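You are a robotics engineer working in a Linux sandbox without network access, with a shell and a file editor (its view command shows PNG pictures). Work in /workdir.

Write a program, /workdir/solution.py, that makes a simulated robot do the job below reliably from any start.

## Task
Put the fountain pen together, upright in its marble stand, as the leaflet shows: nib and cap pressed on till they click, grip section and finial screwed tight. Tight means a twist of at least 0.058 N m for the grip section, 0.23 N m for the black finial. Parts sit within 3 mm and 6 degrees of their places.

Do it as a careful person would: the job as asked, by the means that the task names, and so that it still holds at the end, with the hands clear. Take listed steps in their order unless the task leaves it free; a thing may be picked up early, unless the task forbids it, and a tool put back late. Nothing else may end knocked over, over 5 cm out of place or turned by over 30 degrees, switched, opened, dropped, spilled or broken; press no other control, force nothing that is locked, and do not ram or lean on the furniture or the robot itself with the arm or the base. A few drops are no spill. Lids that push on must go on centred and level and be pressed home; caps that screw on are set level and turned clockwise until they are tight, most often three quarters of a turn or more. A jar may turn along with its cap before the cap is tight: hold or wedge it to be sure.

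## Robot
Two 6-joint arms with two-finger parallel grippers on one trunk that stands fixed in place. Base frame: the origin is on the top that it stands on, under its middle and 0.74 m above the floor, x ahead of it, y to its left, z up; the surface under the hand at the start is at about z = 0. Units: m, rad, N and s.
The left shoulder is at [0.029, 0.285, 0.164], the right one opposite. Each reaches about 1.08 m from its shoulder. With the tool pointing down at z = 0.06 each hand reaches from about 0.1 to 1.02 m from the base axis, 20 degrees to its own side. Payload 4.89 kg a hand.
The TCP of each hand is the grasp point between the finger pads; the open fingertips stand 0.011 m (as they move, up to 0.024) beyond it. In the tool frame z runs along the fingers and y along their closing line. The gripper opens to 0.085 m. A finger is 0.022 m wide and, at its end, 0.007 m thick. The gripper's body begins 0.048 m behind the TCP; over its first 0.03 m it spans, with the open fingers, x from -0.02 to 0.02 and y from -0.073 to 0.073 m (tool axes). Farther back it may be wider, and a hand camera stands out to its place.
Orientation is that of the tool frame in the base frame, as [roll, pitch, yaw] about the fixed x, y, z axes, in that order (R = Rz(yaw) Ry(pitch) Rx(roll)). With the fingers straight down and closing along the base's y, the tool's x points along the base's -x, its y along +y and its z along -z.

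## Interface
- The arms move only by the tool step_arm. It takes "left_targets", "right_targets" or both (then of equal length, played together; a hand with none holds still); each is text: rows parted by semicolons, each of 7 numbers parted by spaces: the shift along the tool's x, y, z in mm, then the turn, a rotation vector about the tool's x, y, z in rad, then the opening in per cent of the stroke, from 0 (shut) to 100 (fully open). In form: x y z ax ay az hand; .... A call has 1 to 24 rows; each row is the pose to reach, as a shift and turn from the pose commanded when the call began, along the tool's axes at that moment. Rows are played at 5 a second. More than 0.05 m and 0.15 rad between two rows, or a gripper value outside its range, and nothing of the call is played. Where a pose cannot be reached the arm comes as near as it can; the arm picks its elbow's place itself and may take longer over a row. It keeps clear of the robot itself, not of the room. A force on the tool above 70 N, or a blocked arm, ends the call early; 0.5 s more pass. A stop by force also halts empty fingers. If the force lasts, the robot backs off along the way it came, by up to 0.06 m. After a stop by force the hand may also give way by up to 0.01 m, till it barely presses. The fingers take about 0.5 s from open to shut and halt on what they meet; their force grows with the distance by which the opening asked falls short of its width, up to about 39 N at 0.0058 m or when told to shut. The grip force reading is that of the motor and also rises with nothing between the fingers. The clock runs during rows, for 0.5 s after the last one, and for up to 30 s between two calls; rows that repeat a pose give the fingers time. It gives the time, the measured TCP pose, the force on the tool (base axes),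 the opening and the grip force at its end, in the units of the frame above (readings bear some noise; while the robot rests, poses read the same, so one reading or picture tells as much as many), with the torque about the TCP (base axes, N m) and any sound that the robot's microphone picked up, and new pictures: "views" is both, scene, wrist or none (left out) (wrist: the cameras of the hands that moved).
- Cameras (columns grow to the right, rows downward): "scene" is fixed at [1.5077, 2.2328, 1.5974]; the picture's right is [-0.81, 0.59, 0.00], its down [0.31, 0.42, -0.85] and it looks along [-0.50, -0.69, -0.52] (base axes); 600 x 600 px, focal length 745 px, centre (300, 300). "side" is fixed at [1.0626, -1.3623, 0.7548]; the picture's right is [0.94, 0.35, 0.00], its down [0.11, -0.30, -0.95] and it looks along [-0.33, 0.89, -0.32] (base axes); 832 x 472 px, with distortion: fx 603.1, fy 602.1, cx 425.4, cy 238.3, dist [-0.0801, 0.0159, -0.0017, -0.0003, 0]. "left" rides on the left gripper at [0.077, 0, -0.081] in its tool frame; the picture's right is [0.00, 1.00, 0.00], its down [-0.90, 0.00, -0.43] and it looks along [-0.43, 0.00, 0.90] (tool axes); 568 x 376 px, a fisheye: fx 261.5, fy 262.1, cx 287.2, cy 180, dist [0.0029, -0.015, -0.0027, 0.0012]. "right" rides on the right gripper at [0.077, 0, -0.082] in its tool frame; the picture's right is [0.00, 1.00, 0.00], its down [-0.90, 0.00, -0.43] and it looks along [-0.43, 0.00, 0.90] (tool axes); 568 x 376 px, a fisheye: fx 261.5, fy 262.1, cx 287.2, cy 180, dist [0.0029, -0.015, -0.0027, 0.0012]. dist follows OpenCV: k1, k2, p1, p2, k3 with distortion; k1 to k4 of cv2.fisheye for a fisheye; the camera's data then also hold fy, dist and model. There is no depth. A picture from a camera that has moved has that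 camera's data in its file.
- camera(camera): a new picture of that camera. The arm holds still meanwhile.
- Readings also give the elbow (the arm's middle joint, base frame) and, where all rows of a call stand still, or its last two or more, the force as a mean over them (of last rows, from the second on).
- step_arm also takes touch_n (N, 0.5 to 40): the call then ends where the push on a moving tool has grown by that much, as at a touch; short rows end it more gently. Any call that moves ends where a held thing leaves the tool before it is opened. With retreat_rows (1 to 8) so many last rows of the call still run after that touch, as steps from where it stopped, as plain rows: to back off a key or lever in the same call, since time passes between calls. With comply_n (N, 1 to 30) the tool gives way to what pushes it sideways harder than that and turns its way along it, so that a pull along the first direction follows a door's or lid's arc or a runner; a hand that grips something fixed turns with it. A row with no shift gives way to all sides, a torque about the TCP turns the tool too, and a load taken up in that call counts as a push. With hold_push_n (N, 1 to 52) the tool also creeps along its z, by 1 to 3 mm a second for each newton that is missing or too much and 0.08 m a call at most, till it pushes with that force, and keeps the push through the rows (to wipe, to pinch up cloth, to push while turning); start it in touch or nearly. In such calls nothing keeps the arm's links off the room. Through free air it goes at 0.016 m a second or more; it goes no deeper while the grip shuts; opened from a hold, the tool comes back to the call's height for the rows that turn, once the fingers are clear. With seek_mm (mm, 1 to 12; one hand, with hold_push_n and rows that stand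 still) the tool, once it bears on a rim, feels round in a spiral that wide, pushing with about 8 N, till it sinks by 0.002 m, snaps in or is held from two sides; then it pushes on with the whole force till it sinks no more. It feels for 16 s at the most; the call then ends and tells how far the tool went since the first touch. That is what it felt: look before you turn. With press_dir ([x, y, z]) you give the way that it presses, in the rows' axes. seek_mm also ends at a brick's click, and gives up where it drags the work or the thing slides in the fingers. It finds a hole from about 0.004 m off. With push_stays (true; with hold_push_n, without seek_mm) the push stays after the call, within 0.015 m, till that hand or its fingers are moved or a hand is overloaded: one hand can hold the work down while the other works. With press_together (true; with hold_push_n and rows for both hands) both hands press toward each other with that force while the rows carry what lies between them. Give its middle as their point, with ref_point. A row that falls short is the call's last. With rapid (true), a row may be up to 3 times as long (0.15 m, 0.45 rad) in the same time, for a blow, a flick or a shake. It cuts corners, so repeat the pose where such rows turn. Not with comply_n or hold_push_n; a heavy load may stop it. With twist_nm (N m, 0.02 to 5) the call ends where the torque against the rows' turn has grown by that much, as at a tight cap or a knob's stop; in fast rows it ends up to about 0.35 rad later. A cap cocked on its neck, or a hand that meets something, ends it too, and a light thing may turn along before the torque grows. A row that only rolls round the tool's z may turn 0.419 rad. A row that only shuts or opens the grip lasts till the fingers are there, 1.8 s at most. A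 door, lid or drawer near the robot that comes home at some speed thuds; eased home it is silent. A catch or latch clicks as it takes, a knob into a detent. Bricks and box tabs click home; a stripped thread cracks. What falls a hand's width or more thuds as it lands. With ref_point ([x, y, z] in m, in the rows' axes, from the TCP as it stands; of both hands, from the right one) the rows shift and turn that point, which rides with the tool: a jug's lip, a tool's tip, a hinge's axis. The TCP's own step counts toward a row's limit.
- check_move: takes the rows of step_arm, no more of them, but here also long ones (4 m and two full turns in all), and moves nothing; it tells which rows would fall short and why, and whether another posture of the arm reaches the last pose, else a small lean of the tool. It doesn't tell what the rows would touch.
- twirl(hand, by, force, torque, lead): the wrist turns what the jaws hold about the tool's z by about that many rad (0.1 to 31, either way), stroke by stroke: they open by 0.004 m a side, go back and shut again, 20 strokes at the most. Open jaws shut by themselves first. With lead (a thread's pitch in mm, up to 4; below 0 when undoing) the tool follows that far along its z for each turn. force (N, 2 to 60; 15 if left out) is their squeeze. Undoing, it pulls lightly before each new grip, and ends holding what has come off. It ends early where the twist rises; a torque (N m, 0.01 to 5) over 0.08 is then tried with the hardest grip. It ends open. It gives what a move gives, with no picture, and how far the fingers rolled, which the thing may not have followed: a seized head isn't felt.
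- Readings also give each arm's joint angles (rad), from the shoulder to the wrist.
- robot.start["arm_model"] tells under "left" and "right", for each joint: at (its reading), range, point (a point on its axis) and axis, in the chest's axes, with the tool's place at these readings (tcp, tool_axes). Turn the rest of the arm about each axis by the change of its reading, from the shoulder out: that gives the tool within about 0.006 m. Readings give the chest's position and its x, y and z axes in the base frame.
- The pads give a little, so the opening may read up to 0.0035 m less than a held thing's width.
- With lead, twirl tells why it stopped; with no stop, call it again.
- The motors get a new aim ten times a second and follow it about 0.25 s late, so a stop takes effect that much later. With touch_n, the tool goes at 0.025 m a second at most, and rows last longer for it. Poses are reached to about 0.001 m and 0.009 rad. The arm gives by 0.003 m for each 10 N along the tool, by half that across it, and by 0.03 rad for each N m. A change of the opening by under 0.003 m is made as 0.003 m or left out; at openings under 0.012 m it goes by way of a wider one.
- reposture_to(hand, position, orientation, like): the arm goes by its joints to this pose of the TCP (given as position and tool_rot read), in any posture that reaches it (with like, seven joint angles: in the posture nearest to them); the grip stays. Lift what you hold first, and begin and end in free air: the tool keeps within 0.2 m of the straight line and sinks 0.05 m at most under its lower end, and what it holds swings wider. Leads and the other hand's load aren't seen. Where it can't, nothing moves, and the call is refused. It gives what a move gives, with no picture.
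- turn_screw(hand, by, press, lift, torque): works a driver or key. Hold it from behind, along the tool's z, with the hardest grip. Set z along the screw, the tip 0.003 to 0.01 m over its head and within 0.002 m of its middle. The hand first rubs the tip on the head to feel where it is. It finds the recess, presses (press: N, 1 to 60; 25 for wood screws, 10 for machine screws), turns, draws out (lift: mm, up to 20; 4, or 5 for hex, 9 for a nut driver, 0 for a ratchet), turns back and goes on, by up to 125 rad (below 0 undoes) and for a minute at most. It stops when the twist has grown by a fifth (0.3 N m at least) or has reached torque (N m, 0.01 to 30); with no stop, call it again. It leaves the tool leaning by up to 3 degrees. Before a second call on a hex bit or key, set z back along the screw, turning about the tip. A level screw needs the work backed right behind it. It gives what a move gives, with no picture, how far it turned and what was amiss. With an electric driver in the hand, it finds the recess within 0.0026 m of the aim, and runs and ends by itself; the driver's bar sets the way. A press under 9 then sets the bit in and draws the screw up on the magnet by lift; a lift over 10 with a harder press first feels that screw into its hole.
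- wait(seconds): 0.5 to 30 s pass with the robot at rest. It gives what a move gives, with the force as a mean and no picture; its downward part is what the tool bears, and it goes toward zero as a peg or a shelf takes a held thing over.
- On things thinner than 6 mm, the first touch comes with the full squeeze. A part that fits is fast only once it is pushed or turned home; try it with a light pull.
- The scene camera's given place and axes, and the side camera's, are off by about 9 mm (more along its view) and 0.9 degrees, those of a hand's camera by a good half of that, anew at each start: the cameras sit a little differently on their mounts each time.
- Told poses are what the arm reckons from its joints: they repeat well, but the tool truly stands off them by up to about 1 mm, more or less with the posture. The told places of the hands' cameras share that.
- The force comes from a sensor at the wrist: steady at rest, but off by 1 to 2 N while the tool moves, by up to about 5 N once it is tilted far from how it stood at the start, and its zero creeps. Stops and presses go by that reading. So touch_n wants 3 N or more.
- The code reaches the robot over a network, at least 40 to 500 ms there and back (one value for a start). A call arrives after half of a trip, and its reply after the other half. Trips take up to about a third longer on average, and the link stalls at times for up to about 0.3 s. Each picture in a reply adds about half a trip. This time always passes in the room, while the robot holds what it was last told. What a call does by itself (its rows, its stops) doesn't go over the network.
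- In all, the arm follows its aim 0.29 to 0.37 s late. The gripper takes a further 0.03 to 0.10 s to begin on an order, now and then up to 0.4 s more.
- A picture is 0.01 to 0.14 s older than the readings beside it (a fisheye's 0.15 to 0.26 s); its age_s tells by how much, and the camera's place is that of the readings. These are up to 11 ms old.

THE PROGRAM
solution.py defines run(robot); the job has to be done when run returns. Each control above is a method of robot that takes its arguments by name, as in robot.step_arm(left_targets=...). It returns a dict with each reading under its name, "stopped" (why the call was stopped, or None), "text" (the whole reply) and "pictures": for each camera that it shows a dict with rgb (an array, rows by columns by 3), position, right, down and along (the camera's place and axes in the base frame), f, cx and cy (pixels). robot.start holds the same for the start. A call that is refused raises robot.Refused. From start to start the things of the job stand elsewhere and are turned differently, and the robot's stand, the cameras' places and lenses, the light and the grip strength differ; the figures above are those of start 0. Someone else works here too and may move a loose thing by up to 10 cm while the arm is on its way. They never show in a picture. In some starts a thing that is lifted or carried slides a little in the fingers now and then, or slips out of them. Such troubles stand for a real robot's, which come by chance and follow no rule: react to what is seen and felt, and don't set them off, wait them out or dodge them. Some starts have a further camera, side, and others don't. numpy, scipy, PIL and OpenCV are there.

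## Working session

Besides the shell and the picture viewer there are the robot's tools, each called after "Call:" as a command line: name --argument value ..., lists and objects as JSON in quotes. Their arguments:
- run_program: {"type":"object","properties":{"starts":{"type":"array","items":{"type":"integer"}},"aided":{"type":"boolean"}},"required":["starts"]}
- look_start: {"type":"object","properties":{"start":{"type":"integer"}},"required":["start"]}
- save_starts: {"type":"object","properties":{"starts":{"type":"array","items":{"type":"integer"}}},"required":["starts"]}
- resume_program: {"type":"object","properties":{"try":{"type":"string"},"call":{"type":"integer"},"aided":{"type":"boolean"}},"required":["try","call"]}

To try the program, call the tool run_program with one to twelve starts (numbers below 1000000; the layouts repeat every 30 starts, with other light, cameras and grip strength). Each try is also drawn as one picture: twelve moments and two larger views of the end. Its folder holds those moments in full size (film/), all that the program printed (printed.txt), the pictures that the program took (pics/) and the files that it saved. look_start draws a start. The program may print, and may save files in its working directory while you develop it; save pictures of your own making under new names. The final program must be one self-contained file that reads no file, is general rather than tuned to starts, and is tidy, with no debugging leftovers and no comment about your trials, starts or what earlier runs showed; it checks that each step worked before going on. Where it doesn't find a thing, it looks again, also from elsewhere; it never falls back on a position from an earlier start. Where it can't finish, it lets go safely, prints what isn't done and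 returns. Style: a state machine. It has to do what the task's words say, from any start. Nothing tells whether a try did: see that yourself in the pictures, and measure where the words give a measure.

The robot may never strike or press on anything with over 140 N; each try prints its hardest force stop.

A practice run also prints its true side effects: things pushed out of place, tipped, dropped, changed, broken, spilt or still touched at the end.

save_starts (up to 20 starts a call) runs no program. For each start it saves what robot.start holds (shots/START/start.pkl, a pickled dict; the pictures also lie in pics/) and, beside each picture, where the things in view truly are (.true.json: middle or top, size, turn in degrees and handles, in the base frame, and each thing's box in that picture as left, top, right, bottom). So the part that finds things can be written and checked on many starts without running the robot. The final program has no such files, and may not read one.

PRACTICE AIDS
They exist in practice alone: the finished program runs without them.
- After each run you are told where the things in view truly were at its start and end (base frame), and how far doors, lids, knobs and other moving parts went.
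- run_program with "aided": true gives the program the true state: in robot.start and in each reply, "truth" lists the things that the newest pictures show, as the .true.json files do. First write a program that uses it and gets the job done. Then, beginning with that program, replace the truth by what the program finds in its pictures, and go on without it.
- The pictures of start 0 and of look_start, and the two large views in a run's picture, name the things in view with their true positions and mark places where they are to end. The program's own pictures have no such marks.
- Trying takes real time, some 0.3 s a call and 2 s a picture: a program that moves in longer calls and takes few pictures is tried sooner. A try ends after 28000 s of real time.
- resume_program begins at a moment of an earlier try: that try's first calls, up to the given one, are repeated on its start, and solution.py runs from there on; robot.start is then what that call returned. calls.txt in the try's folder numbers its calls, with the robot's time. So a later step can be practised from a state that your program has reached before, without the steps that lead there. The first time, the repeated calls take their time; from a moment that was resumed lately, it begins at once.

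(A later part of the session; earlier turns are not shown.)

```bash
cd /workdir && cat src/s75_pen.py src/s80_grasp.py
```

```text
class PenFit(Fit):
    """Fits the pen in its stand, and what a hand holds over it, to pictures taken at one moment.

    The given hand's told pose counts as exact, so stand, axis and hold are as that hand has to take
    them.  pen holds the parts' poses from the axis.  unsure is a part on the pen whose height,
    lean and turn are to be found out; guess is its pose, or the held part's, to start from."""

    def __init__(self, rig, scene, views, hand, unsure, guess, spans):
        self.scene, self.tool, self.views = scene, rig.tool(hand), views
        self.load, self.first_hold = scene.held.get(hand, (None, None))
        self.first_pen = dict(scene.pen)
        if unsure is None:
            self.first_hold = guess
        else:
            self.first_pen[unsure] = guess
        sigmas = [[0.0012] * 3 + [0.002, 0.002, 0.005], [0.0003] * 2 + [0.0001, 0.012, 0.012, 1e-6]]
        sigmas.append([0.003, 0.0003, 0.003, 0.015, 0.06, 0.015] if self.load else [1e-6] * 6)
        for part in scene.pen:
            play = 0.0004 if part in (CARTRIDGE, BAND, CLIP) else 0.0001
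            sigmas.append([0.001, 0.001, 0.004, 0.04, 0.04, 0.3 if part.front else 1e-6] if part is unsure
                          else [play, play, 0.0002, 1e-6, 1e-6, 0.05 if part.front else 1e-6])
        sigmas += [[0.0003] * 3 + [0.002] * 3 if view.hand == hand else [0.0012] * 3 + [0.003] * 3 for view in views]
        self.rest = [(SHEET, scene.board)] + scene.pegs() + scene.lying_about()
        super().__init__(views, self.arrange, np.ravel(sigmas), spans)
        self.arrange(self.x)

    def arrange(self, x):
        x = x.reshape(-1, 6)
        self.stand = self.scene.stand @ nudge(x[0])
        self.axis = self.stand @ about(SOCKET.middle, x[1])
        self.pen = {part: T @ nudge(six) for (part, T), six in zip(self.first_pen.items(), x[3:])}
        fitted = [(part.shape, self.axis @ T) for part, T in self.pen.items()]
        if self.load:
            self.hold = about(apply(self.first_hold, self.load.zone.mean() * EZ), x[2]) @ self.first_hold
            fitted.append((self.load.shape, self.tool @ self.hold))
        fitted += [(shape, self.stand @ T) for shape, T in STAND]
        return [(view.T @ nudge(six), fitted, self.rest + view.hands()) for view, six in zip(self.views, x[3 + len(self.pen):])]

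    def level_stand(self):
        """The stand's pose, kept flat on the mat."""
        return self.scene.stand @ nudge(self.x[:6] * [1, 1, 0, 0, 0, 1])

    def support_of(self, part):
        return self.support([*self.pen, self.load].index(part))

    def stand_missing(self):
        """Whether the stand should show well in the pictures, and doesn't."""
        own = self.owner >= len(self.pen) + bool(self.load)
        return own.sum() > 100 and self.agrees[own].mean() < 0.2


# ---------------------------------------------------------------------------
# Choosing how to take a part, where to lay it down, and from where to watch it
# ---------------------------------------------------------------------------

PAD_HALF, PAD_LENGTH = 0.011, 0.0375
GAPE, TIGHT_GAPE = 0.009, 0.005
HOVER = 0.05
DEPTHS = np.array([11, 8, 6.5, 5.5, 4.5, 3.8, 3.2, 2.6, 2.1]) * MM
# Open places on the board, best first.
SPOTS = [(0.125, 0.0)] + [(x, side * y) for x, y in ((0.13, 0.05), (0.04, 0.16), (0.155, 0.16), (0.05, 0.28), (0.14, 0.28))
                          for side in (1, -1)]


def grasp_pose(part, lean, azimuth, spin, low, depth):
    """The tool in a part's frame; its pads cover the axis from a height up, and reach by a depth past it."""
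    T, forward = aimed(azimuth, lean, spin), heading(azimuth)
    cosine, sine = np.cos(np.radians(lean)), np.sin(np.radians(lean))
    edge = min(depth / max(cosine, 1e-6), 2 * PAD_HALF)
    corner = depth * forward + (low + edge * sine - (depth - edge * cosine) * cosine / max(sine, 1e-6)) * EZ
    return shifted(T, corner - finger_tip(part.width) * T[:3, 2] - PAD_HALF * (cosine * forward + sine * EZ))


def from_above(part, height, azimuth):
    """The tool on a part whose foot is at some height on the pen, from the pen's axis."""
    return shifted(grasp_pose(part, 0, azimuth, 0, part.lows[0], PAD_HALF), height * EZ)


def bearing(part, grasp):
    """The length along which the pads bear on a part, well inside their edges."""
    x, _, z = apply(inv(grasp), np.outer(np.linspace(*part.zone, 41), EZ)).T
    beyond = z - finger_tip(part.width)
    return np.ptp(part.zone) * np.mean((np.abs(x) < PAD_HALF - MM) & (beyond < -MM) & (beyond > -PAD_LENGTH))


def contacts(skin):
    """Where jaws that close along y meet some points, given from the middle of their tips, and how well
    they then hold: 0 unless they press on places that face each other well inside the pads, and up to 1."""
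    x, y, z = skin[(np.abs(skin[:, 0]) < PAD_HALF + MM) & (skin[:, 2] < 0.5 * MM)].T
    if len(y) < 8 or not 0.002 < np.ptp(y) < 0.032:
        return 0.0, 0.0, 0.0
    inset = np.minimum(PAD_HALF - MM - np.abs(x), -z)
    a, b = (np.flatnonzero((gap < 0.15 * MM) & (inset > 1.5 * MM)) for gap in (y - y.min(), y.max() - y))
    facing = np.hypot(x[a, None] - x[b], z[a, None] - z[b]) < MM + 0.1 * np.ptp(y)
    return y.min(), y.max(), min(np.minimum(inset[a, None], inset[b])[facing].max(initial=0) / 0.006, 1)


def beside_fingers(tool, points):
    """How far some points are to the side of shut fingers; those beyond their tips are not in their way."""
    x, y, z = np.abs(apply(inv(tool), points)).T
    return np.where(z < finger_tip(0) - MM, np.maximum(x - PAD_HALF, y - 0.0075), 1.0)


def yielded(skin, tool, things):
    """The least move on the level that frees some points from shut fingers and from fixed things; None if they jam."""
    move, radius = pose(), np.linalg.norm(skin.std(0))

    def room(points):
        return np.minimum(beside_fingers(tool, points), things.distances(points).min(0) + MM)

    for _ in range(12):
        points = apply(move, skin)
        rooms = room(points)
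        point, depth = points[rooms.argmin()], -rooms.min()
        if depth < 0.2 * MM:
            return move
        normal = (room(point + 1e-5 * np.array([EX, EY])) + depth) / 1e-5
        if depth > 0.003 or not 0.3 < normal @ normal < 3:
            break
        lever = np.cross(point - points.mean(0), [*normal, 0])[2] / radius
        move = about(points.mean(0), np.r_[normal, 0, 0, 0, lever / radius] * depth / (normal @ normal + lever ** 2)) @ move
    return None


def top_station(part):
    """The height of a part's foot at which all of it is clear above the pen."""
    pen_top = max([SOCKET.bounds[1, 2]] + [p.seat + p.length for p in PARTS[:PARTS.index(part)]])
    return pen_top + 0.016 - part.shape.bounds[0, 2]


def ring_marks(T, radius, *heights):
    return apply(T, [radius * heading(phi) + z * EZ for phi in range(0, 360, 60) for z in heights])


@dataclasses.dataclass(eq=False)
class Grasp:
    merit: float
    tool: np.ndarray
    width: float
    opening: float
    style: tuple = None     # grasps of one style need the same room at the pen
    hand: str = None
    travel: tuple = (0, 0, 0)       # for a shove: how the tool moves on,
    outcome: np.ndarray = None      # and the pose in which it should leave the part


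def best_first(grasps):
    return sorted(grasps, key=lambda grasp: -grasp.merit)


class Planner:
    def __init__(self, mover):
        self.mover, self.rig, self.scene = mover, mover.rig, mover.scene

    def approach(self, solids, tool, width):
        """(merit, opening) for jaws that come down round something; None if they don't fit."""
        for gape in (GAPE, TIGHT_GAPE):
            jaws = hand_balls(width + gape)
            around = solids.room(np.vstack([placed(backed(tool, by), jaws) for by in (0.012, 0.03)]))
            if around > 1.5 * MM and solids.room(placed(tool, np.vstack([jaws, hand_balls(width)]))) > 0.9 * MM:
                return min(around / 0.01, 0.6) + gape / 0.015, width + gape
        return None

    def grips(self, part, P):
        """The ways in which the jaws fit round a part in some pose, so as to put it on the pen."""
        upright = abs(P[2, 2]) > 0.9
        azimuths = azimuth_of(P[0] if upright else -P[2]) + (np.arange(0, 360, 15) if upright else np.arange(-36, 37, 12))
        solids = self.scene.solids(without=[part]).near(P[:3, 3], 0.2)
        own = Solids([(pose(middle), half, 0.0) for middle, half in part.shape.boxes()]) if part.shape.boxes() else None
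        pads = np.vstack([hand_balls(part.width + TIGHT_GAPE), hand_balls(part.width)])
        pads = pads[pads[:, 3] == 0]
        found = []
        for lean, azimuth, low, spin in itertools.product(part.leans, azimuths, part.lows, (0, 180)):
            R = P[:3, :3] @ aimed(azimuth, lean)[:3, :3]
            if R[2, 2] > -0.6 or (spin and not lean):
                continue
            for depth in DEPTHS if lean else DEPTHS[:1]:
                G = grasp_pose(part, lean, azimuth, spin, low, depth)
                if solids.room(placed(P @ G, pads)) > 0.95 * MM and (own is None or own.room(placed(G, pads)) > 0.3 * MM):
                    break
            else:
                continue
            borne = bearing(part, G) / min(np.ptp(part.zone), 0.012)
            way_in = self.approach(solids, P @ G, part.width) if borne > 0.35 else None
            if way_in:
                merit = min(borne, 1) + min(2 * depth / part.width, 0.7) + way_in[0] - 1.5 * abs(R[2, 1]) - lean / 300
                found.append(Grasp(merit, P @ G, part.width, way_in[1], (lean, spin, low, depth)))
        return best_first(found)

    def pinches(self, part, P):
        """The ways in which the jaws can lift a part at all, anywhere along it or by its ends; plain ones first.

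        One that stands on its head is taken aslant, so that it can be laid on its side."""
        solids = self.scene.solids(without=[part]).near(P[:3, 3], 0.2)
        skin = apply(P, part.skin)
        azimuths = azimuth_of(P[:3, 2]) + np.arange(0, 360, 15 if abs(P[2, 2]) > 0.9 else 90)
        tiers = [([0], [0]), ([-15, 15, -30, 30, -45, 45], [0]), ([0, -20, 20, -40, 40], [-10, 10, -20, 20])]
        for pitches, rolls in [([-50, 50], [0])] * bool(P[2, 2] < -0.9) + tiers:
            found = []
            for azimuth, pitch, roll in grid(azimuths, pitches, rolls):
                frame = pose(apply(P, part.zone.mean() * EZ)) @ aimed(azimuth, pitch) @ turn(EX, roll)
                local = apply(inv(frame), skin)
                for middle in np.arange(-0.032, 0.033, 0.004):
                    for tip in local[:, 2].max() - np.array([1, 2, 3, 4, 5.5, 7, 10, 13]) * MM:
                        left, right, hold = contacts(local - [middle, 0, tip])
                        tool = frame @ pose([middle, (left + right) / 2, tip - finger_tip(right - left)])
                        way_in = hold and self.approach(solids, tool, right - left)
                        if way_in:
                            merit = way_in[0] + hold - abs(middle) / 0.02 - (right - left) / 0.06 - abs(pitch) / 100 - abs(roll) / 40
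                            found.append(Grasp(merit, tool, right - left, way_in[1]))
                            break
            yield from best_first(found)

    def shoves(self, part, P):
        """The ways in which shut fingers can push a part out into the open."""
        scene, jaws, skin = self.scene, hand_balls(0), apply(P, part.skin[::3])
        things, solids = Solids.of(scene.bodies([part])), scene.solids([part]).near(P[:3, 3], 0.2)
        own, middle = Solids.of([(part.shape, P)]), skin.mean(0)
        floor = ground(scene.board, middle)

        def openness(points):
            inside = (MAT_BOX[1] - np.abs(apply(inv(scene.board @ MAT_BOX[0]), points)))[:, :2].min()
            return min(things.distances(points).min(), inside - 0.01, 0.03)

        found, before = [], openness(skin)
        for azimuth, spin, (toward, lean), aside in itertools.product(
                range(0, 360, 15), (0, 90), ((0, 0), (0, 20), (90, 20), (-90, 20)), np.arange(-0.024, 0.025, 0.003)):
            way, tool = heading(azimuth), aimed(azimuth + toward, lean, spin)
            tips = apply(tool, jaws[jaws[:, 3] == 0, :3])
            tool = shifted(tool, (middle - finger_tip(0) * tool[:3, 2] + aside * np.cross(EZ, way)) * [1, 1, 0]
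                           + (floor + 0.0015 - tips[:, 2].min()) * EZ)
            track = [shifted(tool, along * way) for along in np.arange(-0.06, 0.11, 0.0025)]
            first = next((i for i, T in enumerate(track[:30]) if beside_fingers(T, skin).min() < 0.003), 0) - 1
            descent = np.vstack([placed(backed(track[first], by), jaws) for by in (0, 0.012, 0.03)])
            if first < 0 or min(solids.room(descent), own.room(descent)) < 1.4 * MM:
                continue
            move, best = pose(), None
            for T in track[first:first + 32]:
                step = yielded(apply(move, skin), T, things)
                if step is None or solids.room(placed(T, jaws)) < 1.4 * MM:
                    break
                move, travel = step @ move, (T - track[first])[:3, 3]
                gain = openness(apply(move, skin)) - before
                merit = gain / 0.01 - np.linalg.norm(rotvec(move)) / 2 - np.linalg.norm(travel) / 0.1 - lean / 100
                if gain > 0.002 and (best is None or merit > best.merit):
                    best = Grasp(merit, track[first], 0.0, 0.0, travel=travel, outcome=move @ P)
            found += [best, dataclasses.replace(best, tool=best.tool @ turn(EZ, 180))] if best else []
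        return best_first(found)

    def reachable(self, part, grasps):
        """Some grasps, each with every hand that can reach it."""
        space = functools.cache(lambda hand, opening: self.mover.space(hand, opening, [part]))
        for grasp in grasps:
            for hand in HANDS if grasp.tool[1, 3] > 0 else HANDS[::-1]:
                room = space(hand, grasp.opening).room
                end = shifted(grasp.tool, grasp.travel)
                if room(grasp.tool, end) > 0 and room(backed(grasp.tool, HOVER), backed(end, HOVER), shifted(end, 0.04 * EZ)) > 0.002:
                    yield dataclasses.replace(grasp, hand=hand)

    def spins(self, hand, part, hold):
        """(room, spin) for the turns about the pen's axis in which a hand can put on what it holds."""
        scene = self.scene
        if scene.solids([part]).room(placed(scene.on_axis(part.release) @ inv(hold), hand_balls(part.width))) < 0.2 * MM:
            return []
        space, found = self.mover.space(hand, part.width + GAPE, [part, *scene.pen]), []
        for spin in np.arange(-180, 180, 10):
            tools = [scene.on_axis(height, spin) @ inv(hold) for height in (part.release, top_station(part) + 0.01)]
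            room = space.room(*tools, backed(tools[0], 0.035))
            if room > 0.006:
                joints = space.arm.joints(tools[0])
                found.append((min(room, 0.03, 0.1 * min(*(joints - space.arm.low), *(space.arm.high - joints))), spin))
        return sorted(found, key=lambda item: -item[0] + abs(item[1]) * (1e-4 if part.front else 1e-7))

    def direct(self, part, P, rooms):
        """Grasps from which a part can go straight onto the pen; rooms keeps the room there by hand and style."""
        for grasp in self.reachable(part, self.grips(part, P)):
            key = grasp.hand, grasp.style
            if key not in rooms:
                rooms[key] = max([room for room, _ in self.spins(grasp.hand, part, inv(grasp.tool) @ P)], default=0)
            if rooms[key]:
                grasp.merit += rooms[key] / 0.06
                yield grasp

    def resting_places(self, hand, part, hold, lay, rooms):
        """Poses in which a hand can lay down a part: the way it lay, for a direct grasp to follow; or else anyhow."""
        scene = self.scene
        space = self.mover.space(hand, part.width + GAPE, [part])
        things = Solids.of(scene.bodies([part]))
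        tiers = [(levelled(part, lay), 2.4), (levelled(part, lay), 0.0), *[(rest, 0.0) for rest in part.rests]]
        for way, least in tiers + [(aimed(0, 0) @ hold, None)]:
            for (x, y), yaw in itertools.product(SPOTS, sorted(range(-180, 180, 30), key=abs)):
                P = turn(EZ, yaw) @ way
                P = grounded(part, shifted(P, apply(scene.board, [x, y, 0]) - part.middle(P)), scene.board)
                tool = P @ inv(hold)
                if (things.room(placed(P, part.balls)) > 0.02 and space.room(shifted(tool, 0.006 * EZ)) > 0.002
                        and space.room(shifted(tool, 0.04 * EZ), backed(tool, HOVER)) > 0.006
                        and (least is None or any(grasp.merit > least for grasp in itertools.islice(self.direct(part, P, rooms), 3)))):
                    yield P

    def lookouts(self, hand, marks, bodies, other, dips, distances, liking):
        """Poses from which a hand's camera sees some marks past some bodies, best first.

        other: balls of the other arm; liking: how good a direction of view is."""
        space, target = self.mover.space(hand, STROKE, other=other, blanket=BLANKET), marks.mean(0)
        eyes = []
        for azimuth, dip, distance in grid(np.arange(0, 360, 15), dips, distances):
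            along = heading(azimuth) * np.cos(np.radians(dip)) - EZ * np.sin(np.radians(dip))
            eye = target - distance * along
            beyond = trace(bodies, eye, unit(marks - eye))[0] - np.linalg.norm(marks - eye, axis=1)
            seen = np.mean(np.where(beyond > 0.1, 1.0, 0.7) * (beyond > 0))
            eyes.append((seen ** 2 * liking(along) / (distance + 0.1), eye, along))
        for _, eye, along in sorted(eyes, key=lambda item: -item[0]):
            for pitch, roll in itertools.product((-5, -20, 8), (180, 0, 120, -120, 60, -60)):
                T = pose(eye, axes(along, np.cross(along, EZ))) @ turn(EZ, roll) @ turn(EX, pitch) @ inv(MOUNT)
                if space.room(T) > 0.012:
                    yield T
                    break

    def twist(self, hand, part, azimuths, by, other=None):
        """(azimuth, degrees): where a hand from above can turn a part farthest toward a given turn; or None."""
        space = self.mover.space(hand, part.width + GAPE, self.scene.pen, other)

        @functools.cache
        def wrist(azimuth):
            tools = [self.scene.stand @ from_above(part, part.seat + up, azimuth) for up in (0, part.thread + 0.035)]
            return space.arm.joints(tools[0])[5] if space.room(*tools) > 0.006 else np.nan

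        def reach(azimuth):
            turned, step = 0, 10 * np.sign(by)
            while abs(turned) < abs(by) and abs(wrist((azimuth + turned + step) % 360) - wrist((azimuth + turned) % 360)) < 1:
                turned += step
            return np.clip(turned, -abs(by), abs(by))

        ways = [(azimuth, reach(azimuth)) for azimuth in azimuths if not np.isnan(wrist(azimuth % 360))]
        return max(ways, key=lambda way: abs(way[1]) - 2 * abs(wrist(way[0] % 360)), default=None)

    def holds(self, part, heights):
        """(hand, pose from the pen's axis) of the ways to hold a part of the pen from the side, roomiest first."""
        scene, found = self.scene, []
        others = scene.solids(without=[p for p in scene.pen if p is not CLIP])
        for hand in HANDS:
            space = self.mover.space(hand, part.width + 2 * GAPE, scene.pen)
            for lean, azimuth in grid((85, 78, 70), np.arange(0, 360, 8)):
                poses = [pose(height * EZ) @ backed(aimed(azimuth, lean, 180), finger_tip(part.width) - 0.01) for height in heights]
                if space.arm.joints(scene.stand @ poses[0]) is None:
                    continue
                H = next((H for H in poses if others.room(placed(scene.stand @ H, hand_balls(part.width))) > 0.7 * MM), None)
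                room = -1 if H is None else space.room(*[scene.stand @ backed(H, by) for by in (0, 0.02, 0.04)])
                if room > 0.005:
                    joints = space.arm.joints(scene.stand @ H)
                    slack = min(*(joints - space.arm.low), *(space.arm.high - joints))
                    found.append((min(room, 0.015, 0.1 * slack) + lean * 1e-4, hand, H))
        return [(hand, H) for _, hand, H in sorted(found, key=lambda item: -item[0])]

    def teams(self, part):
        """(holding hand, its pose from the pen's axis, (first azimuth, stroke) for the other) to screw a part on."""
        base, heights = COUNTERHOLD[part]
        found = []
        for hand, H in self.holds(base, heights)[:40]:
            other = self.mover.swept(hand, [self.scene.stand @ H], base.width + GAPE)
            way = self.twist(OTHER[hand], part, np.arange(0, 360, 10), -160, other)
            if way and way[1] <= -50:
                found.append((min(-way[1], 120) - 1.5 * len(found), hand, H, way))
        return [team[1:] for team in sorted(found, key=lambda team: -team[0])]
```

```bash
cd /workdir && cat src/s85_work.py
```

```text
# ---------------------------------------------------------------------------
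# What the hands do
# ---------------------------------------------------------------------------

EMPTY = 0.002           # jaws that are shut to less than this hold nothing
LIKELY, SURE = 0.3, 0.45    # merits of a sighting
GLIMPSED, SEEN, WELL_SEEN = 0.3, 0.41, 0.6  # shares of a part's edges that a fit has found


def rolling(degrees, pace, sink=0.0):
    count = min(int(abs(degrees) / pace) + 1, 22)
    return [pose(share * sink * EZ) @ turn(EZ, share * degrees) for share in np.arange(1, count + 1) / count]


class Worker:
    def __init__(self, robot):
        self.rig, self.scene = Rig(robot), Scene()
        self.mover = Mover(self.rig, self.scene)
        self.planner = Planner(self.mover)

    # Looking

    def look(self, hand):
        return self.rig.look(hand, mat_points(self.scene.board))

    def view_of(self, point, distances, liking):
        """A picture of a place on the board from above, or None."""
        marks = ring_marks(pose(point), 0.012, 0.004)
        bodies = self.scene.bodies(without=self.scene.loose)
        for hand in HANDS if point[1] > 0 else HANDS[::-1]:
            places = self.planner.lookouts(hand, marks, bodies, None, (58, 70), distances, liking)
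            if any(self.mover.go(hand, T, STROKE) for T in itertools.islice(places, 5)):
                return self.look(hand)
        return None

    def post(self, worker, tools, width, marks, liking):
        """Post the other hand where it sees some marks on the pen, clear of a hand that works in some poses."""
        hand, swept = OTHER[worker], self.mover.swept(worker, tools + [self.rig.tool(worker)], width + GAPE)
        places = self.planner.lookouts(hand, marks, [(hand_shape(width), tools[0])], swept, (12, 22, 35), (0.11, 0.13, 0.16, 0.2), liking)
        if not any(self.mover.try_go(hand, T, STROKE) for T in itertools.islice(places, 12)):
            self.mover.park(hand)

    def surround(self, part, azimuth):
        """Post both hands where they see a part on the pen, looking about along an azimuth."""
        marks = ring_marks(self.scene.stand @ self.scene.pen[part], part.width / 2, part.length - 0.006, part.length + 0.002)
        for hand in HANDS:
            toward = heading(azimuth + 45 * SIDE[hand])
            self.post(hand, [self.rig.tool(hand)], self.rig.width(hand), marks, lambda along: 1.2 + along @ toward)

    def best_fit(self, views, hand, part, guesses, enough):
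        """Fit the pen with a part that is on it or held over it, from the best of some guesses."""
        fits = []
        for guess in guesses:
            fits += [PenFit(self.rig, self.scene, views, hand, part if part in self.scene.pen else None, guess, spans)
                     for spans in ((4, 3, 2.5, 2, 2), (10, 7, 5, 3.5, 2.5, 2, 2))]
            best = max(fits, key=lambda fit: np.prod(fit.support_of(part)) * fit.support()[0])
            if best.support_of(part)[0] > enough:
                break
        return best

    def fit_pen(self, hand, part, guesses, enough=WELL_SEEN):
        """Look with both hands, and make that fit."""
        fit = self.best_fit([self.look(h) for h in HANDS], hand, part, guesses, enough)
        if fit.stand_missing():
            raise Moved("the stand is not where it was")
        self.scene.stand = fit.level_stand()
        return fit

    # Taking and letting go

    def holding(self, hand):
        return self.rig.width(hand) > EMPTY

    def grip(self, hand, width):
        """Shut the jaws on something of a known width; if they meet none, they open and draw back."""
        opening = self.rig.opening[hand]
        self.rig.jaws(hand, 0)
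        found = self.rig.width(hand)
        if not max(width - 0.0035, EMPTY) < found < width + 0.002:
            self.let_go(hand, opening)
            raise Trouble(f"the {hand} jaws shut to {found / MM:.1f} mm, not {width / MM:.1f}")

    def let_go(self, hand, opening, by=HOVER):
        self.rig.jaws(hand, opening)
        self.rig.shift(hand, -by * self.rig.tool(hand)[:3, 2])

    def reach(self, hand, tool, point=None):
        """Go along the fingers to a pose, gently at the end.  With a point of the tool, that is placed exactly."""
        rig, start = self.rig, self.rig.tool(hand)
        *aside, distance = (inv(start) @ tool)[:3, 3]
        if np.hypot(*aside) > 0.015 or distance > 0.1:
            raise Trouble(f"the {hand} hand is not in line with its grasp")
        stopped = rig.slide(hand, backed(tool, distance - 0.005))
        if point is not None:
            rig.settle(hand, backed(tool, distance - 0.005), point)
        stopped = stopped or rig.shift(hand, (inv(rig.tool(hand)) @ tool)[2, 3] * tool[:3, 2], 0.004, touch_n=5)
        short = (inv(rig.tool(hand)) @ tool)[2, 3]
        if stopped:
            rig.shift(hand, -(0.0008 if short < 0.0015 else distance - short) * tool[:3, 2])
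        if stopped and short >= 0.0015:
            raise Trouble(f"the {hand} hand met something {short / MM:.0f} mm short of its grasp")

    def take(self, part, grasp):
        """From above a loose part: see that it is still there, grasp it and lift it."""
        rig, scene, hand = self.rig, self.scene, grasp.hand
        hold = inv(grasp.tool) @ scene.loose[part]
        others = scene.bodies([part]) + [(SHEET, scene.board)]
        P, fit = refine(part, scene.loose[part], [self.look(hand)], others, level=True)
        if fit.support()[0] < GLIMPSED and len(fit.owner) > 20:
            raise Trouble(f"the {part.name} is not where it was")
        scene.loose[part] = P
        self.reach(hand, P @ inv(hold))
        self.grip(hand, grasp.width)
        scene.held[hand] = part, hold
        del scene.loose[part]
        scene.untouched.discard(part)
        self.carefully(hand, rig.shift(hand, 0.04 * EZ))

    def on_pen(self, hand):
        """The pose, from the stand, of what a hand holds, if that is about in line with the pen; else None."""
        T = inv(self.scene.stand) @ self.rig.tool(hand) @ self.scene.held[hand][1]
        return T if np.hypot(*T[:2, 3]) < 0.03 else None

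    def draw_up(self, hand):
        """Lift what a hand holds straight off the pen."""
        T = self.on_pen(hand)
        lacking = 0 if T is None else top_station(self.scene.held[hand][0]) - T[2, 3]
        if lacking > 0.004:
            self.carefully(hand, self.rig.shift(hand, lacking * EZ))

    def push(self, part, shove):
        """From above, put shut fingers beside a loose part and push it along."""
        rig, hand = self.rig, shove.hand
        self.reach(hand, shove.tool, np.zeros(3))
        rig.shift(hand, shove.travel, 0.004, touch_n=5)
        rig.shift(hand, -0.003 * unit(shove.travel))
        rig.shift(hand, -HOVER * shove.tool[:3, 2])
        rig.jaws(hand, GAPE)
        self.scene.loose[part] = shove.outcome

    def carefully(self, hand, stopped):
        if stopped or not self.holding(hand):
            raise Trouble(f"the {hand} hand's load: {stopped or 'gone'}")

    def set_down(self, hand, P):
        """From above, lower what a hand holds to a pose on the mat, and leave it there."""
        rig, (part, hold) = self.rig, self.scene.held[hand]
        rig.shift(hand, (P[2, 3] - (rig.tool(hand) @ hold)[2, 3]) * EZ, 0.003, touch_n=4)
        del self.scene.held[hand]
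        self.scene.loose[part] = P
        self.let_go(hand, rig.width(hand) + GAPE)

    # Work on the pen from above

    def headroom(self, part):
        """How far a hand has to rise from its grip on a part of the pen to be clear above it all."""
        pen = self.scene.pen
        return max(T[2, 3] + p.length for p, T in pen.items()) - pen[part][2, 3] - part.lows[0] + 0.015

    def over(self, part, azimuth):
        """The pose in which a hand waits over a part of the pen, and the one in which it grips it."""
        tool = self.scene.stand @ from_above(part, self.scene.pen[part][2, 3], azimuth)
        return backed(tool, self.headroom(part)), tool

    def hover(self, hand, part, azimuth):
        if not self.mover.go(hand, self.over(part, azimuth)[0], part.width + GAPE):
            raise Trouble(f"the {hand} hand finds no way to the {part.name}")

    def seize(self, hand, part, azimuth, axis):
        """From over it, grip a part of the pen on the axis that a fit has given."""
        self.reach(hand, axis @ from_above(part, self.scene.pen[part][2, 3], azimuth), np.zeros(3))
        self.grip(hand, part.width)

    def release(self, hand, part):
        self.let_go(hand, part.width + GAPE, self.headroom(part))

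    def roll(self, hand, degrees, pace, sink=0.0, lift=0.0, **options):
        """Turn a hand clockwise by so many degrees a row, sinking along or lifted meanwhile.

        Gives how far it went, and whether it was stopped."""
        before, rows = self.rig.tool(hand), rolling(degrees, pace, sink)
        if lift:
            rows = [backed(row, lift) for row in [pose()] + rows] + rows[-1:]
        stopped = self.rig.rows(hand, rows, **options)
        return spin_of(inv(before) @ self.rig.tool(hand)), stopped not in (None, SHORT)

    def stroke(self, hand, part, degrees, pace, twist):
        """One stroke of screwing, from a grip to a new one; gives the same as roll."""
        done, stopped = self.roll(hand, degrees, pace, PITCH * degrees / 360, twist_nm=twist)
        back = rolling(-done, 23)
        rows = [pose()] + back + back[-1:] * 3
        self.rig.rows(hand, rows, [part.width + GAPE] * (len(rows) - 1) + [0])
        return done, stopped
```

```bash
cd /workdir && cat src/s90_job.py
```

```text
# ---------------------------------------------------------------------------
# The job, as a state machine: each state is a method that gives the next one
# ---------------------------------------------------------------------------

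State = enum.Enum("State", "SURVEY NEXT SEARCH FIND PICK SHOVE LAY_DOWN CARRY ALIGN INSERT VERIFY "
                           "PRESS FACE REFACE HOLD SCREW TIGHTEN SQUARE RELOCATE RECOVER GIVE_UP FINISH DONE")
# How often a state may come up for one part.
PATIENCE = collections.defaultdict(lambda: 12, {State.SURVEY: 4, State.SEARCH: 70, State.FIND: 25, State.ALIGN: 30})
# What ends a step: a trouble, or a reckoning that what was seen or read leaves without an answer.
FAILURES = (Trouble, ValueError, TypeError, LookupError, cv2.error)
# For the left hand, and mirrored for the right: x, y, z over the board, azimuth, lean, opening.
SURVEY_POSES = [(0.03, 0.2, 0.15, -90, 0, 0.085), (0.04, 0.06, 0.13, -140, 0, 0.03), (0.08, 0.1, 0.13, 0, 10, 0.05),
                (0.02, 0.16, 0.15, 90, 0, 0.015)]
SEARCH_SPOTS = grid([0.15, 0.02, -0.11], [0.36, 0.22, 0.075, -0.075, -0.22, -0.36], [0.0])


class Job(Worker):
    def __init__(self, robot):
        super().__init__(robot)
        self.todo = [None] + PARTS
        self.visits = collections.Counter()
        self.doubts = []
        self.trouble = None
        self.hand = self.spin = self.axis = self.lay = self.team = None
        self.spots, self.refuted, self.tried = [], [], []

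    @property
    def part(self):
        return self.todo[0]

    def run(self):
        state = State.SURVEY
        while state is not State.DONE:
            state = self.step(state)

    def step(self, state):
        self.visits[state] += 1
        if self.visits[state] > PATIENCE[state]:
            self.trouble = f"{state.name.lower()} did not succeed; the last trouble: {self.trouble}"
            state = State.GIVE_UP
        try:
            return getattr(self, state.name.lower())()
        except FAILURES as trouble:
            self.trouble = trouble
            return State.RELOCATE if isinstance(trouble, Moved) else State.RECOVER

    def survey(self):
        """Find the board, calibrate the cameras on it, and note where the parts seem to be."""
        rig, scene, views = self.rig, self.scene, []
        for hand in HANDS:
            rise, spin = (0, 90) if self.visits[State.SURVEY] == 1 else (0.05, -50)
            rig.slide(hand, shifted(rig.tool(hand), rise * EZ) @ turn(EZ, spin * SIDE[hand]))
            rig.grey[hand] = None
            views.append(rig.look(hand, mat_points(pose([0.5, 0, MAT_TOP]))))
        scene.site = scene.board = scene.stand = find_marks(views, STAND_MARKS + PEG_MARKS[:1], [0])
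        if scene.board is None:
            return State.SURVEY
        scene.loose = {part: scene.board @ part.holder for part in PARTS if part.holder is not None}
        for hand in HANDS:
            self.mover.park(OTHER[hand])
            for x, y, z, azimuth, lean, opening in SURVEY_POSES:
                tool = scene.board @ pose([x, y * SIDE[hand], z]) @ aimed(azimuth * SIDE[hand], lean)
                if self.mover.try_go(hand, tool, opening):
                    views.append(self.look(hand))
        if calibrate(rig, scene, views).support()[0] < 0.4:
            return State.SURVEY
        scene.loose = {part: T for part, (merit, T) in locate(scene, views, PARTS).items() if merit > LIKELY}
        return State.NEXT

    def next(self):
        self.todo.pop(0)
        self.visits.clear()
        self.spots, self.refuted, self.tried = [], [], []
        self.rig.heard = ""
        return State.FIND if self.todo else State.FINISH

    def note(self, views, point, least):
        """Take from pictures of a place where the present part is, and the others that are near or unknown.

        Gives the merit of the present part's sighting."""
        follow(self.scene, views)
        loose = self.scene.loose
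        parts = [part for part in self.todo if part not in loose or np.linalg.norm(part.middle(loose[part]) - point) < 0.15]
        seen = locate(self.scene, views, parts)
        loose.pop(self.part, None)
        loose.update({part: T for part, (merit, T) in seen.items() if merit > (least if part is self.part else SURE)})
        return seen.get(self.part, [0])[0]

    def search(self):
        """Look over the board for the part, one place after the other; now and then on the pen, if it has been there."""
        part, loose, visits = self.part, self.scene.loose, self.visits[State.SEARCH]
        if self.visits[State.VERIFY] and visits % 20 == 7:
            self.scene.pen[part] = pose(part.release * EZ)
            return State.VERIFY
        self.spots = self.spots or list(apply(self.scene.board, SEARCH_SPOTS))
        spot, toward = self.spots.pop(0), heading(137 * visits)
        view = self.view_of(spot, (0.2, 0.25), lambda along: 3 + along @ toward)
        merit = self.note([view], spot, LIKELY) if view else 0
        if part in loose and merit < SURE and sum(apart(part, loose[part], T) < 0.015 for T in self.refuted) > visits // 18:
            del loose[part]
        return State.FIND if part in loose else State.SEARCH

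    def search_near(self, point):
        self.spots = sorted([point * [1, 1, 0] + MAT_TOP * EZ, *apply(self.scene.board, SEARCH_SPOTS)],
                            key=lambda spot: np.linalg.norm(spot - point))
        return State.SEARCH

    def find(self):
        """Look closely, from two sides, at where the part is thought to be."""
        part, scene = self.part, self.scene
        if part not in scene.loose and part not in scene.untouched:
            return State.SEARCH
        thought, views = scene.loose[part] if part in scene.loose else scene.board @ part.holder, []
        point = part.middle(thought)
        toward = heading(azimuth_of(thought[:3, 2]) + 45 + 110 * self.visits[State.FIND])
        for _ in range(2):
            views.append(self.view_of(point, (0.15, 0.18), lambda along: 1.2 + along @ toward))
            if views[-1] is None:
                raise Trouble(f"no camera gets near the {part.name}")
            toward = np.cross(EZ, unit(point - views[-1].T[:3, 3]))
        self.note(views, point, SURE if self.visits[State.FIND] < 4 else LIKELY)
        if part in scene.loose:
            return State.PICK if apart(part, scene.loose[part], thought) < 0.03 else State.FIND
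        self.refuted.append(thought)
        return State.SEARCH if self.spots else self.search_near(point)

    def approach(self, grasps):
        """Take a hand to above the first of some grasps that it gets to; gives that grasp, or None."""
        for grasp in grasps:
            if self.mover.go(grasp.hand, backed(grasp.tool, HOVER), grasp.opening):
                self.hand, self.spots = grasp.hand, []
                self.tried.append(grasp.tool)
                return grasp
        return None

    def untried(self, grasps, count):
        """The first so many of some grasps that are unlike those that have failed."""
        def new(grasp):
            ways = [inv(T) @ grasp.tool for T in self.tried]
            return all(np.linalg.norm(way[:3, 3]) > 0.004 or np.linalg.norm(rotvec(way)) > 0.3 for way in ways)

        return itertools.islice(filter(new, grasps), count)

    def pick(self):
        """Take the part so that it can go onto the pen; failing that, just so as to lay it down better."""
        part, planner = self.part, self.planner
        self.lay = self.scene.loose[part]
        grasp = (self.approach(best_first(self.untried(planner.direct(part, self.lay, {}), 12))[:4])
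                 or self.approach(self.untried(planner.reachable(part, planner.pinches(part, self.lay)), 6)))
        if grasp is None:
            return State.SHOVE
        self.take(part, grasp)
        return State.CARRY if grasp.style else State.LAY_DOWN

    def shove(self):
        """Push a part that the jaws can't get round out into the open."""
        part, planner = self.part, self.planner
        shove = self.approach(self.untried(planner.reachable(part, planner.shoves(part, self.lay)), 8))
        if shove is None:
            self.tried = []
            raise Trouble(f"the jaws can't get at the {part.name}")
        self.push(part, shove)
        return State.FIND

    def lay_down(self):
        """Lay the part in an open place, turned so that it can be grasped well."""
        part, hold = self.scene.held[self.hand]
        self.draw_up(self.hand)
        for P in itertools.islice(self.planner.resting_places(self.hand, part, hold, self.lay, {}), 8):
            if self.mover.go(self.hand, shifted(P @ inv(hold), 0.03 * EZ)):
                self.set_down(self.hand, P)
                return State.FIND
        raise Trouble(f"there is no place to lay the {part.name} down")

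    def carry(self):
        """Bring the part over the pen, and the other hand to where it sees both."""
        rig, scene, hand = self.rig, self.scene, self.hand
        part, hold = scene.held[hand]
        self.draw_up(hand)
        for _, self.spin in self.planner.spins(hand, part, hold)[:6]:
            tools = [scene.on_axis(z, self.spin) @ inv(hold) for z in (part.entry + 0.005, part.release, top_station(part))]
            if self.mover.go(hand, tools[2]):
                sight = azimuth_of(scene.stand[:3, 3] - (tools[0] @ MOUNT)[:3, 3])
                marks = ring_marks(scene.on_axis(part.entry), part.width / 2, -0.006, 0.008)
                self.post(hand, tools + [backed(tools[1], HOVER)], rig.width(hand), marks,
                          lambda along: 0.6 + abs(along @ heading(sight + 90)))
                return State.ALIGN
        return State.LAY_DOWN

    def align(self):
        """See how the part sits in the hand and over the pen, and bring it into line just above it."""
        rig, scene, hand = self.rig, self.scene, self.hand
        part, hold = scene.held[hand]
        middle = apply(hold, part.zone.mean() * EZ)
        slides = [np.zeros(6)] + [sign * np.r_[way] for sign in (1, -1)
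                                  for way in ((0, 0, 0.006, 0, 0, 0), (0.006, 0, 0, 0, 0, 0), (0, 0, 0, 0, 0.3, 0))]
        fit = self.fit_pen(hand, part, [about(middle, six) @ hold for six in slides])
        if not self.holding(hand):
            raise Trouble(f"the {part.name} has slipped out")
        if fit.support_of(part)[0] < SEEN:
            return State.LAY_DOWN
        scene.held[hand], self.axis = (part, fit.hold), fit.axis
        height = (inv(fit.axis) @ rig.tool(hand) @ fit.hold)[2, 3]

        def tool_at(z, aside=0.0):
            return fit.axis @ turn(EZ, self.spin) @ pose([aside, 0, z]) @ inv(fit.hold)

        if angle(fit.hold[:3, 2], hold[:3, 2]) > 8 or apart(part, fit.hold, hold) > 0.004:
            return State.CARRY
        if height > part.entry + 0.009:
            aside = 0.0015 if part is CLIP else 0.0
            rig.slide(hand, tool_at(height, aside))
            self.carefully(hand, rig.slide(hand, tool_at(part.entry + 0.005, aside), 0.004, touch_n=6))
            return State.ALIGN
        rig.settle(hand, tool_at(part.entry + 0.003), fit.hold[:3, 3])
        return State.INSERT

    def insert(self):
        """Lower the part onto the pen, and let go if it has gone on; at a later try, if it just can't fall off."""
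        rig, scene, hand = self.rig, self.scene, self.hand
        part, hold = scene.held[hand]

        def height():
            return (inv(self.axis) @ rig.tool(hand) @ hold)[2, 3]

        rig.shift(hand, (part.release - height()) * self.axis[:3, 2], 0.002, touch_n=8)
        if not self.holding(hand):
            raise Trouble(f"the {part.name} has slipped out")
        if height() > max(part.release + 0.0025, (part.entry - 0.005) * (self.visits[State.INSERT] > 1)):
            rig.shift(hand, (part.entry + 0.005 - height()) * self.axis[:3, 2])
            return State.ALIGN if self.visits[State.INSERT] % 3 else State.LAY_DOWN
        scene.pen[part] = pose(height() * EZ) @ turn(EZ, self.spin)
        del scene.held[hand]
        self.let_go(hand, part.width + GAPE)
        return State.VERIFY

    def verify(self):
        """See that the part sits on the pen, as low and straight as it should before it is fastened."""
        part, scene = self.part, self.scene
        rest, left_at = part.seat + (MM if part.pushes else part.thread), scene.pen[part]
        guesses = [shifted(left_at, (rest - left_at[2, 3]) * EZ)] + [left_at] * bool(abs(left_at[2, 3] - rest) > 0.003)
        fit = self.fit_pen(self.hand, part, guesses + [part.end_for_end(left_at)] * (part is GRIP), enough=1)
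        T, seen = fit.pen[part], fit.support_of(part)[0] > SEEN
        if not seen or T[2, 3] > rest + max(0.0025, (part.release - part.seat) / 2) or angle(T[:3, 2], EZ) > 10:
            if self.visits[State.VERIFY] % 3:
                self.surround(part, 120 * self.visits[State.VERIFY])
                return State.VERIFY
            del scene.pen[part]
            if not seen:
                return self.search_near(scene.stand[:3, 3])
            scene.loose[part] = fit.axis @ T
            return State.PICK
        scene.pen[part] = pose((np.clip(T[2, 3], part.seat, rest) if part.thread else rest) * EZ) @ turn(EZ, spin_of(T))
        return {GRIP: State.HOLD, NIB: State.PRESS, CAP: State.PRESS, CLIP: State.FACE, FINIAL: State.REFACE}.get(part, State.NEXT)

    def turner(self, part, by):
        """Choose the hand and azimuth from which to turn a part of the pen by so much; gives the azimuth and turn."""
        azimuths = np.arange(0, 360, 10)
        if part is CLIP:
            azimuths = np.round(spin_of(self.scene.pen[CLIP])) + grid([0, 180], range(-30, 31, 10)).sum(1)
        for hand in (self.hand, OTHER[self.hand]):
            for other in (self.mover.swept(OTHER[hand], [self.rig.tool(OTHER[hand])]), None):
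                way = self.planner.twist(hand, part, azimuths, by, other)
                if way and abs(way[1]) >= min(abs(by), 60):
                    self.hand = hand
                    return way
        raise Trouble(f"no hand gets over the {part.name}")

    def press(self):
        """Press the part on, harder each time, till it clicks."""
        part, rig = self.part, self.rig
        azimuth, _ = self.turner(part, 0)
        self.hover(self.hand, part, azimuth)
        self.seize(self.hand, part, azimuth, self.fit_pen(self.hand, part, [self.scene.pen[part]]).axis)
        clicked = False
        for force in part.pushes:
            rig.rows(self.hand, [pose()] * 8, hold_push_n=force)
            clicked = "snap" in rig.heard or "click" in rig.heard
            if clicked:
                break
        rig.rows(self.hand, [pose()] * 5, hold_push_n=2)
        self.release(self.hand, part)
        if not clicked and self.visits[State.PRESS] < 3:
            return State.PRESS
        self.doubts += [f"the {part.name} did not click"] * (not clicked)
        self.scene.pen[part][2, 3] = part.seat
        return State.FACE if part.front else State.NEXT

    def faces_front(self, shown, handle, attempt):
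        """Whether the nib or the clip faces the front; if it doesn't, a hand turns it by a part of the pen."""
        rig, scene = self.rig, self.scene
        azimuth, by = self.turner(handle, -spin_of(scene.pen[shown]))
        self.hover(self.hand, handle, azimuth)
        if attempt == 1:
            waiting, gripping = self.over(handle, azimuth)
            tools = [waiting] + [gripping @ turn(EZ, spin) for spin in np.linspace(0, -by, 5)]
            best = scene.stand[:3, 1 if shown is NIB else 0]
            self.post(self.hand, tools, handle.width, ring_marks(scene.on_axis(0.142), 0.006, -0.006, 0.012),
                      lambda along: 0.1 + (along @ best) ** 2 * (shown is NIB or along @ best < 0))
        spins = (0, 40, -40, 80, -80, 130, -130, 180) if attempt == 1 else (0, 15, -15)
        fit = self.fit_pen(self.hand, shown, [scene.pen[shown] @ turn(EZ, spin) for spin in spins], enough=1)
        spin = spin_of(fit.pen[shown])
        scene.pen[shown] = pose(shown.seat * EZ) @ turn(EZ, spin)
        if abs(spin) < (3 if shown is NIB else 2) or attempt > 5:
            self.doubts += [f"the {shown.name} faces {spin:.0f} degrees off the front"] * bool(abs(spin) > 5)
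            return True
        azimuth, by = self.turner(handle, -spin)
        self.hover(self.hand, handle, azimuth)
        self.seize(self.hand, handle, azimuth, fit.axis)
        done, _ = self.roll(self.hand, -by, 10, lift=0.0015 * (handle is CLIP))
        self.release(self.hand, handle)
        scene.pen[shown] = scene.pen[shown] @ turn(EZ, -done)
        return False

    def face(self):
        """Turn the nib or the clip toward the front."""
        return State.NEXT if self.faces_front(self.part, self.part, self.visits[State.FACE]) else State.FACE

    def reface(self):
        """The finial's thread takes with a jolt that may swing the loose clip round: turn that back."""
        return State.HOLD if self.faces_front(CLIP, CLIP, self.visits[State.REFACE]) else State.REFACE

    def square(self):
        """The pen creeps round in the holding hand while the finial is tightened: turn all of it back."""
        return State.NEXT if self.faces_front(CLIP, FINIAL, self.visits[State.SQUARE]) else State.SQUARE

    def hold(self):
        """Hold the pen from the side, so that it can't turn along while the part is screwed on."""
        base = COUNTERHOLD[self.part][0]
        for hand in HANDS:
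            self.mover.park(hand)
        for holder, H, way in self.planner.teams(self.part)[:6]:
            self.hand, self.team = OTHER[holder], way
            if (self.mover.go(holder, backed(self.scene.stand @ H, 0.04), base.width + 2 * GAPE)
                    and self.mover.try_go(self.hand, self.over(self.part, way[0])[0], self.part.width + GAPE)):
                axis = self.fit_pen(holder, self.part, [self.scene.pen[self.part]]).axis
                self.reach(holder, axis @ H)
                self.grip(holder, base.width)
                return State.SCREW
        raise Trouble(f"no hand gets to hold the {base.name}")

    def screw(self):
        """Screw the part down by two turns or so, or till it is snug."""
        part, hand, (azimuth, by) = self.part, self.hand, self.team
        fit = self.fit_pen(hand, part, [self.scene.pen[part]])
        if fit.support_of(part)[0] < SEEN:
            raise Trouble(f"the {part.name} is not seen on the pen")
        height = np.clip(fit.pen[part][2, 3], part.seat, part.seat + part.thread)
        self.scene.pen[part] = pose(height * EZ)
        self.seize(hand, part, azimuth, fit.axis)
        turned, snug = 0, False
        while turned < 720 and not snug:
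            done, snug = self.stroke(hand, part, -by, 22, 0.1)
            turned += done
        height = max(height - PITCH * turned / 360, part.seat)
        self.scene.pen[part] = pose(height * EZ)
        if snug and height < part.seat + 0.002:
            return State.TIGHTEN
        self.release(hand, part)
        return State.SCREW

    def tighten(self):
        """Turn on slowly till the twist is well over what is asked."""
        part, hand, tight = self.part, self.hand, False
        for twist in part.torques:
            tight = self.stroke(hand, part, min(-self.team[1], 60), 2.6, twist)[1]
            if tight:
                break
        self.release(hand, part)
        if not tight and self.visits[State.TIGHTEN] < 3:
            return State.SCREW
        self.doubts += [f"the {part.name} may not be tight"] * (not tight)
        self.scene.pen[part] = pose(part.seat * EZ)
        self.let_go(OTHER[hand], self.rig.width(OTHER[hand]) + 2 * GAPE, 0.04)
        return State.SQUARE if part is FINIAL else State.NEXT

    def free_hands(self):
        """Let go of the pen."""
        for hand in HANDS:
            if hand not in self.scene.held and self.rig.opening[hand] == 0:
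                self.let_go(hand, self.rig.width(hand) + GAPE, 0.04)

    def relocate(self):
        """The board or the stand has been moved: find both again from high up."""
        rig, scene = self.rig, self.scene
        self.free_hands()
        for hand in sorted(HANDS, key=lambda hand: -rig.tool(hand)[2, 3]):
            rig.shift(hand, max(0.25 - rig.tool(hand)[2, 3], 0.02) * EZ, 0.03)
            self.mover.park(hand)
        views = [self.look(hand) for hand in HANDS]
        board, stand = find_marks(views, PEG_MARKS, range(-15, 16, 3)), find_marks(views, STAND_MARKS, range(-75, 91, 15))
        scene.move_board(scene.board if board is None else board)
        scene.stand = scene.stand if stand is None else stand
        follow(scene, views, doubt=10)
        return State.RECOVER

    def recover(self):
        """After a step that failed: free the hands, and go on from what is known of the part."""
        rig, scene, part, hand = self.rig, self.scene, self.part, self.hand
        if part is None:
            return State.SURVEY
        self.free_hands()
        for arm in HANDS:
            rig.mend_posture(arm, self.mover.PARKED[arm])
        if hand not in scene.held:
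            return State.VERIFY if part in scene.pen else State.FIND
        place, on_pen = part.middle(rig.tool(hand) @ scene.held[hand][1]), self.on_pen(hand)
        rig.shift(hand, 0.02 * EZ)
        if self.holding(hand):
            return State.CARRY
        del scene.held[hand]
        rig.jaws(hand, part.width + GAPE)
        if on_pen is None:
            return self.search_near(place)
        scene.pen[part] = pose(part.entry * EZ) @ turn(EZ, spin_of(on_pen))
        return State.VERIFY

    def give_up(self):
        """Let go safely, and note what is left to do."""
        self.doubts.append(f"{self.trouble}; not put on: " + ", ".join(part.name for part in self.todo if part))
        with contextlib.suppress(*FAILURES):
            self.free_hands()
            if self.hand in self.scene.held:
                self.lay_down()
        return State.FINISH

    def finish(self):
        """Take the hands away, and tell what is not done or could not be made sure of."""
        for hand in (HANDS + HANDS[:1]) * (self.scene.board is not None):
            with contextlib.suppress(*FAILURES):
                self.mover.park(hand)
        print("Not done: " + "; ".join(self.doubts) + "." if self.doubts else "The pen is put together.")
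        return State.DONE


def run(robot):
    Job(robot).run()
```

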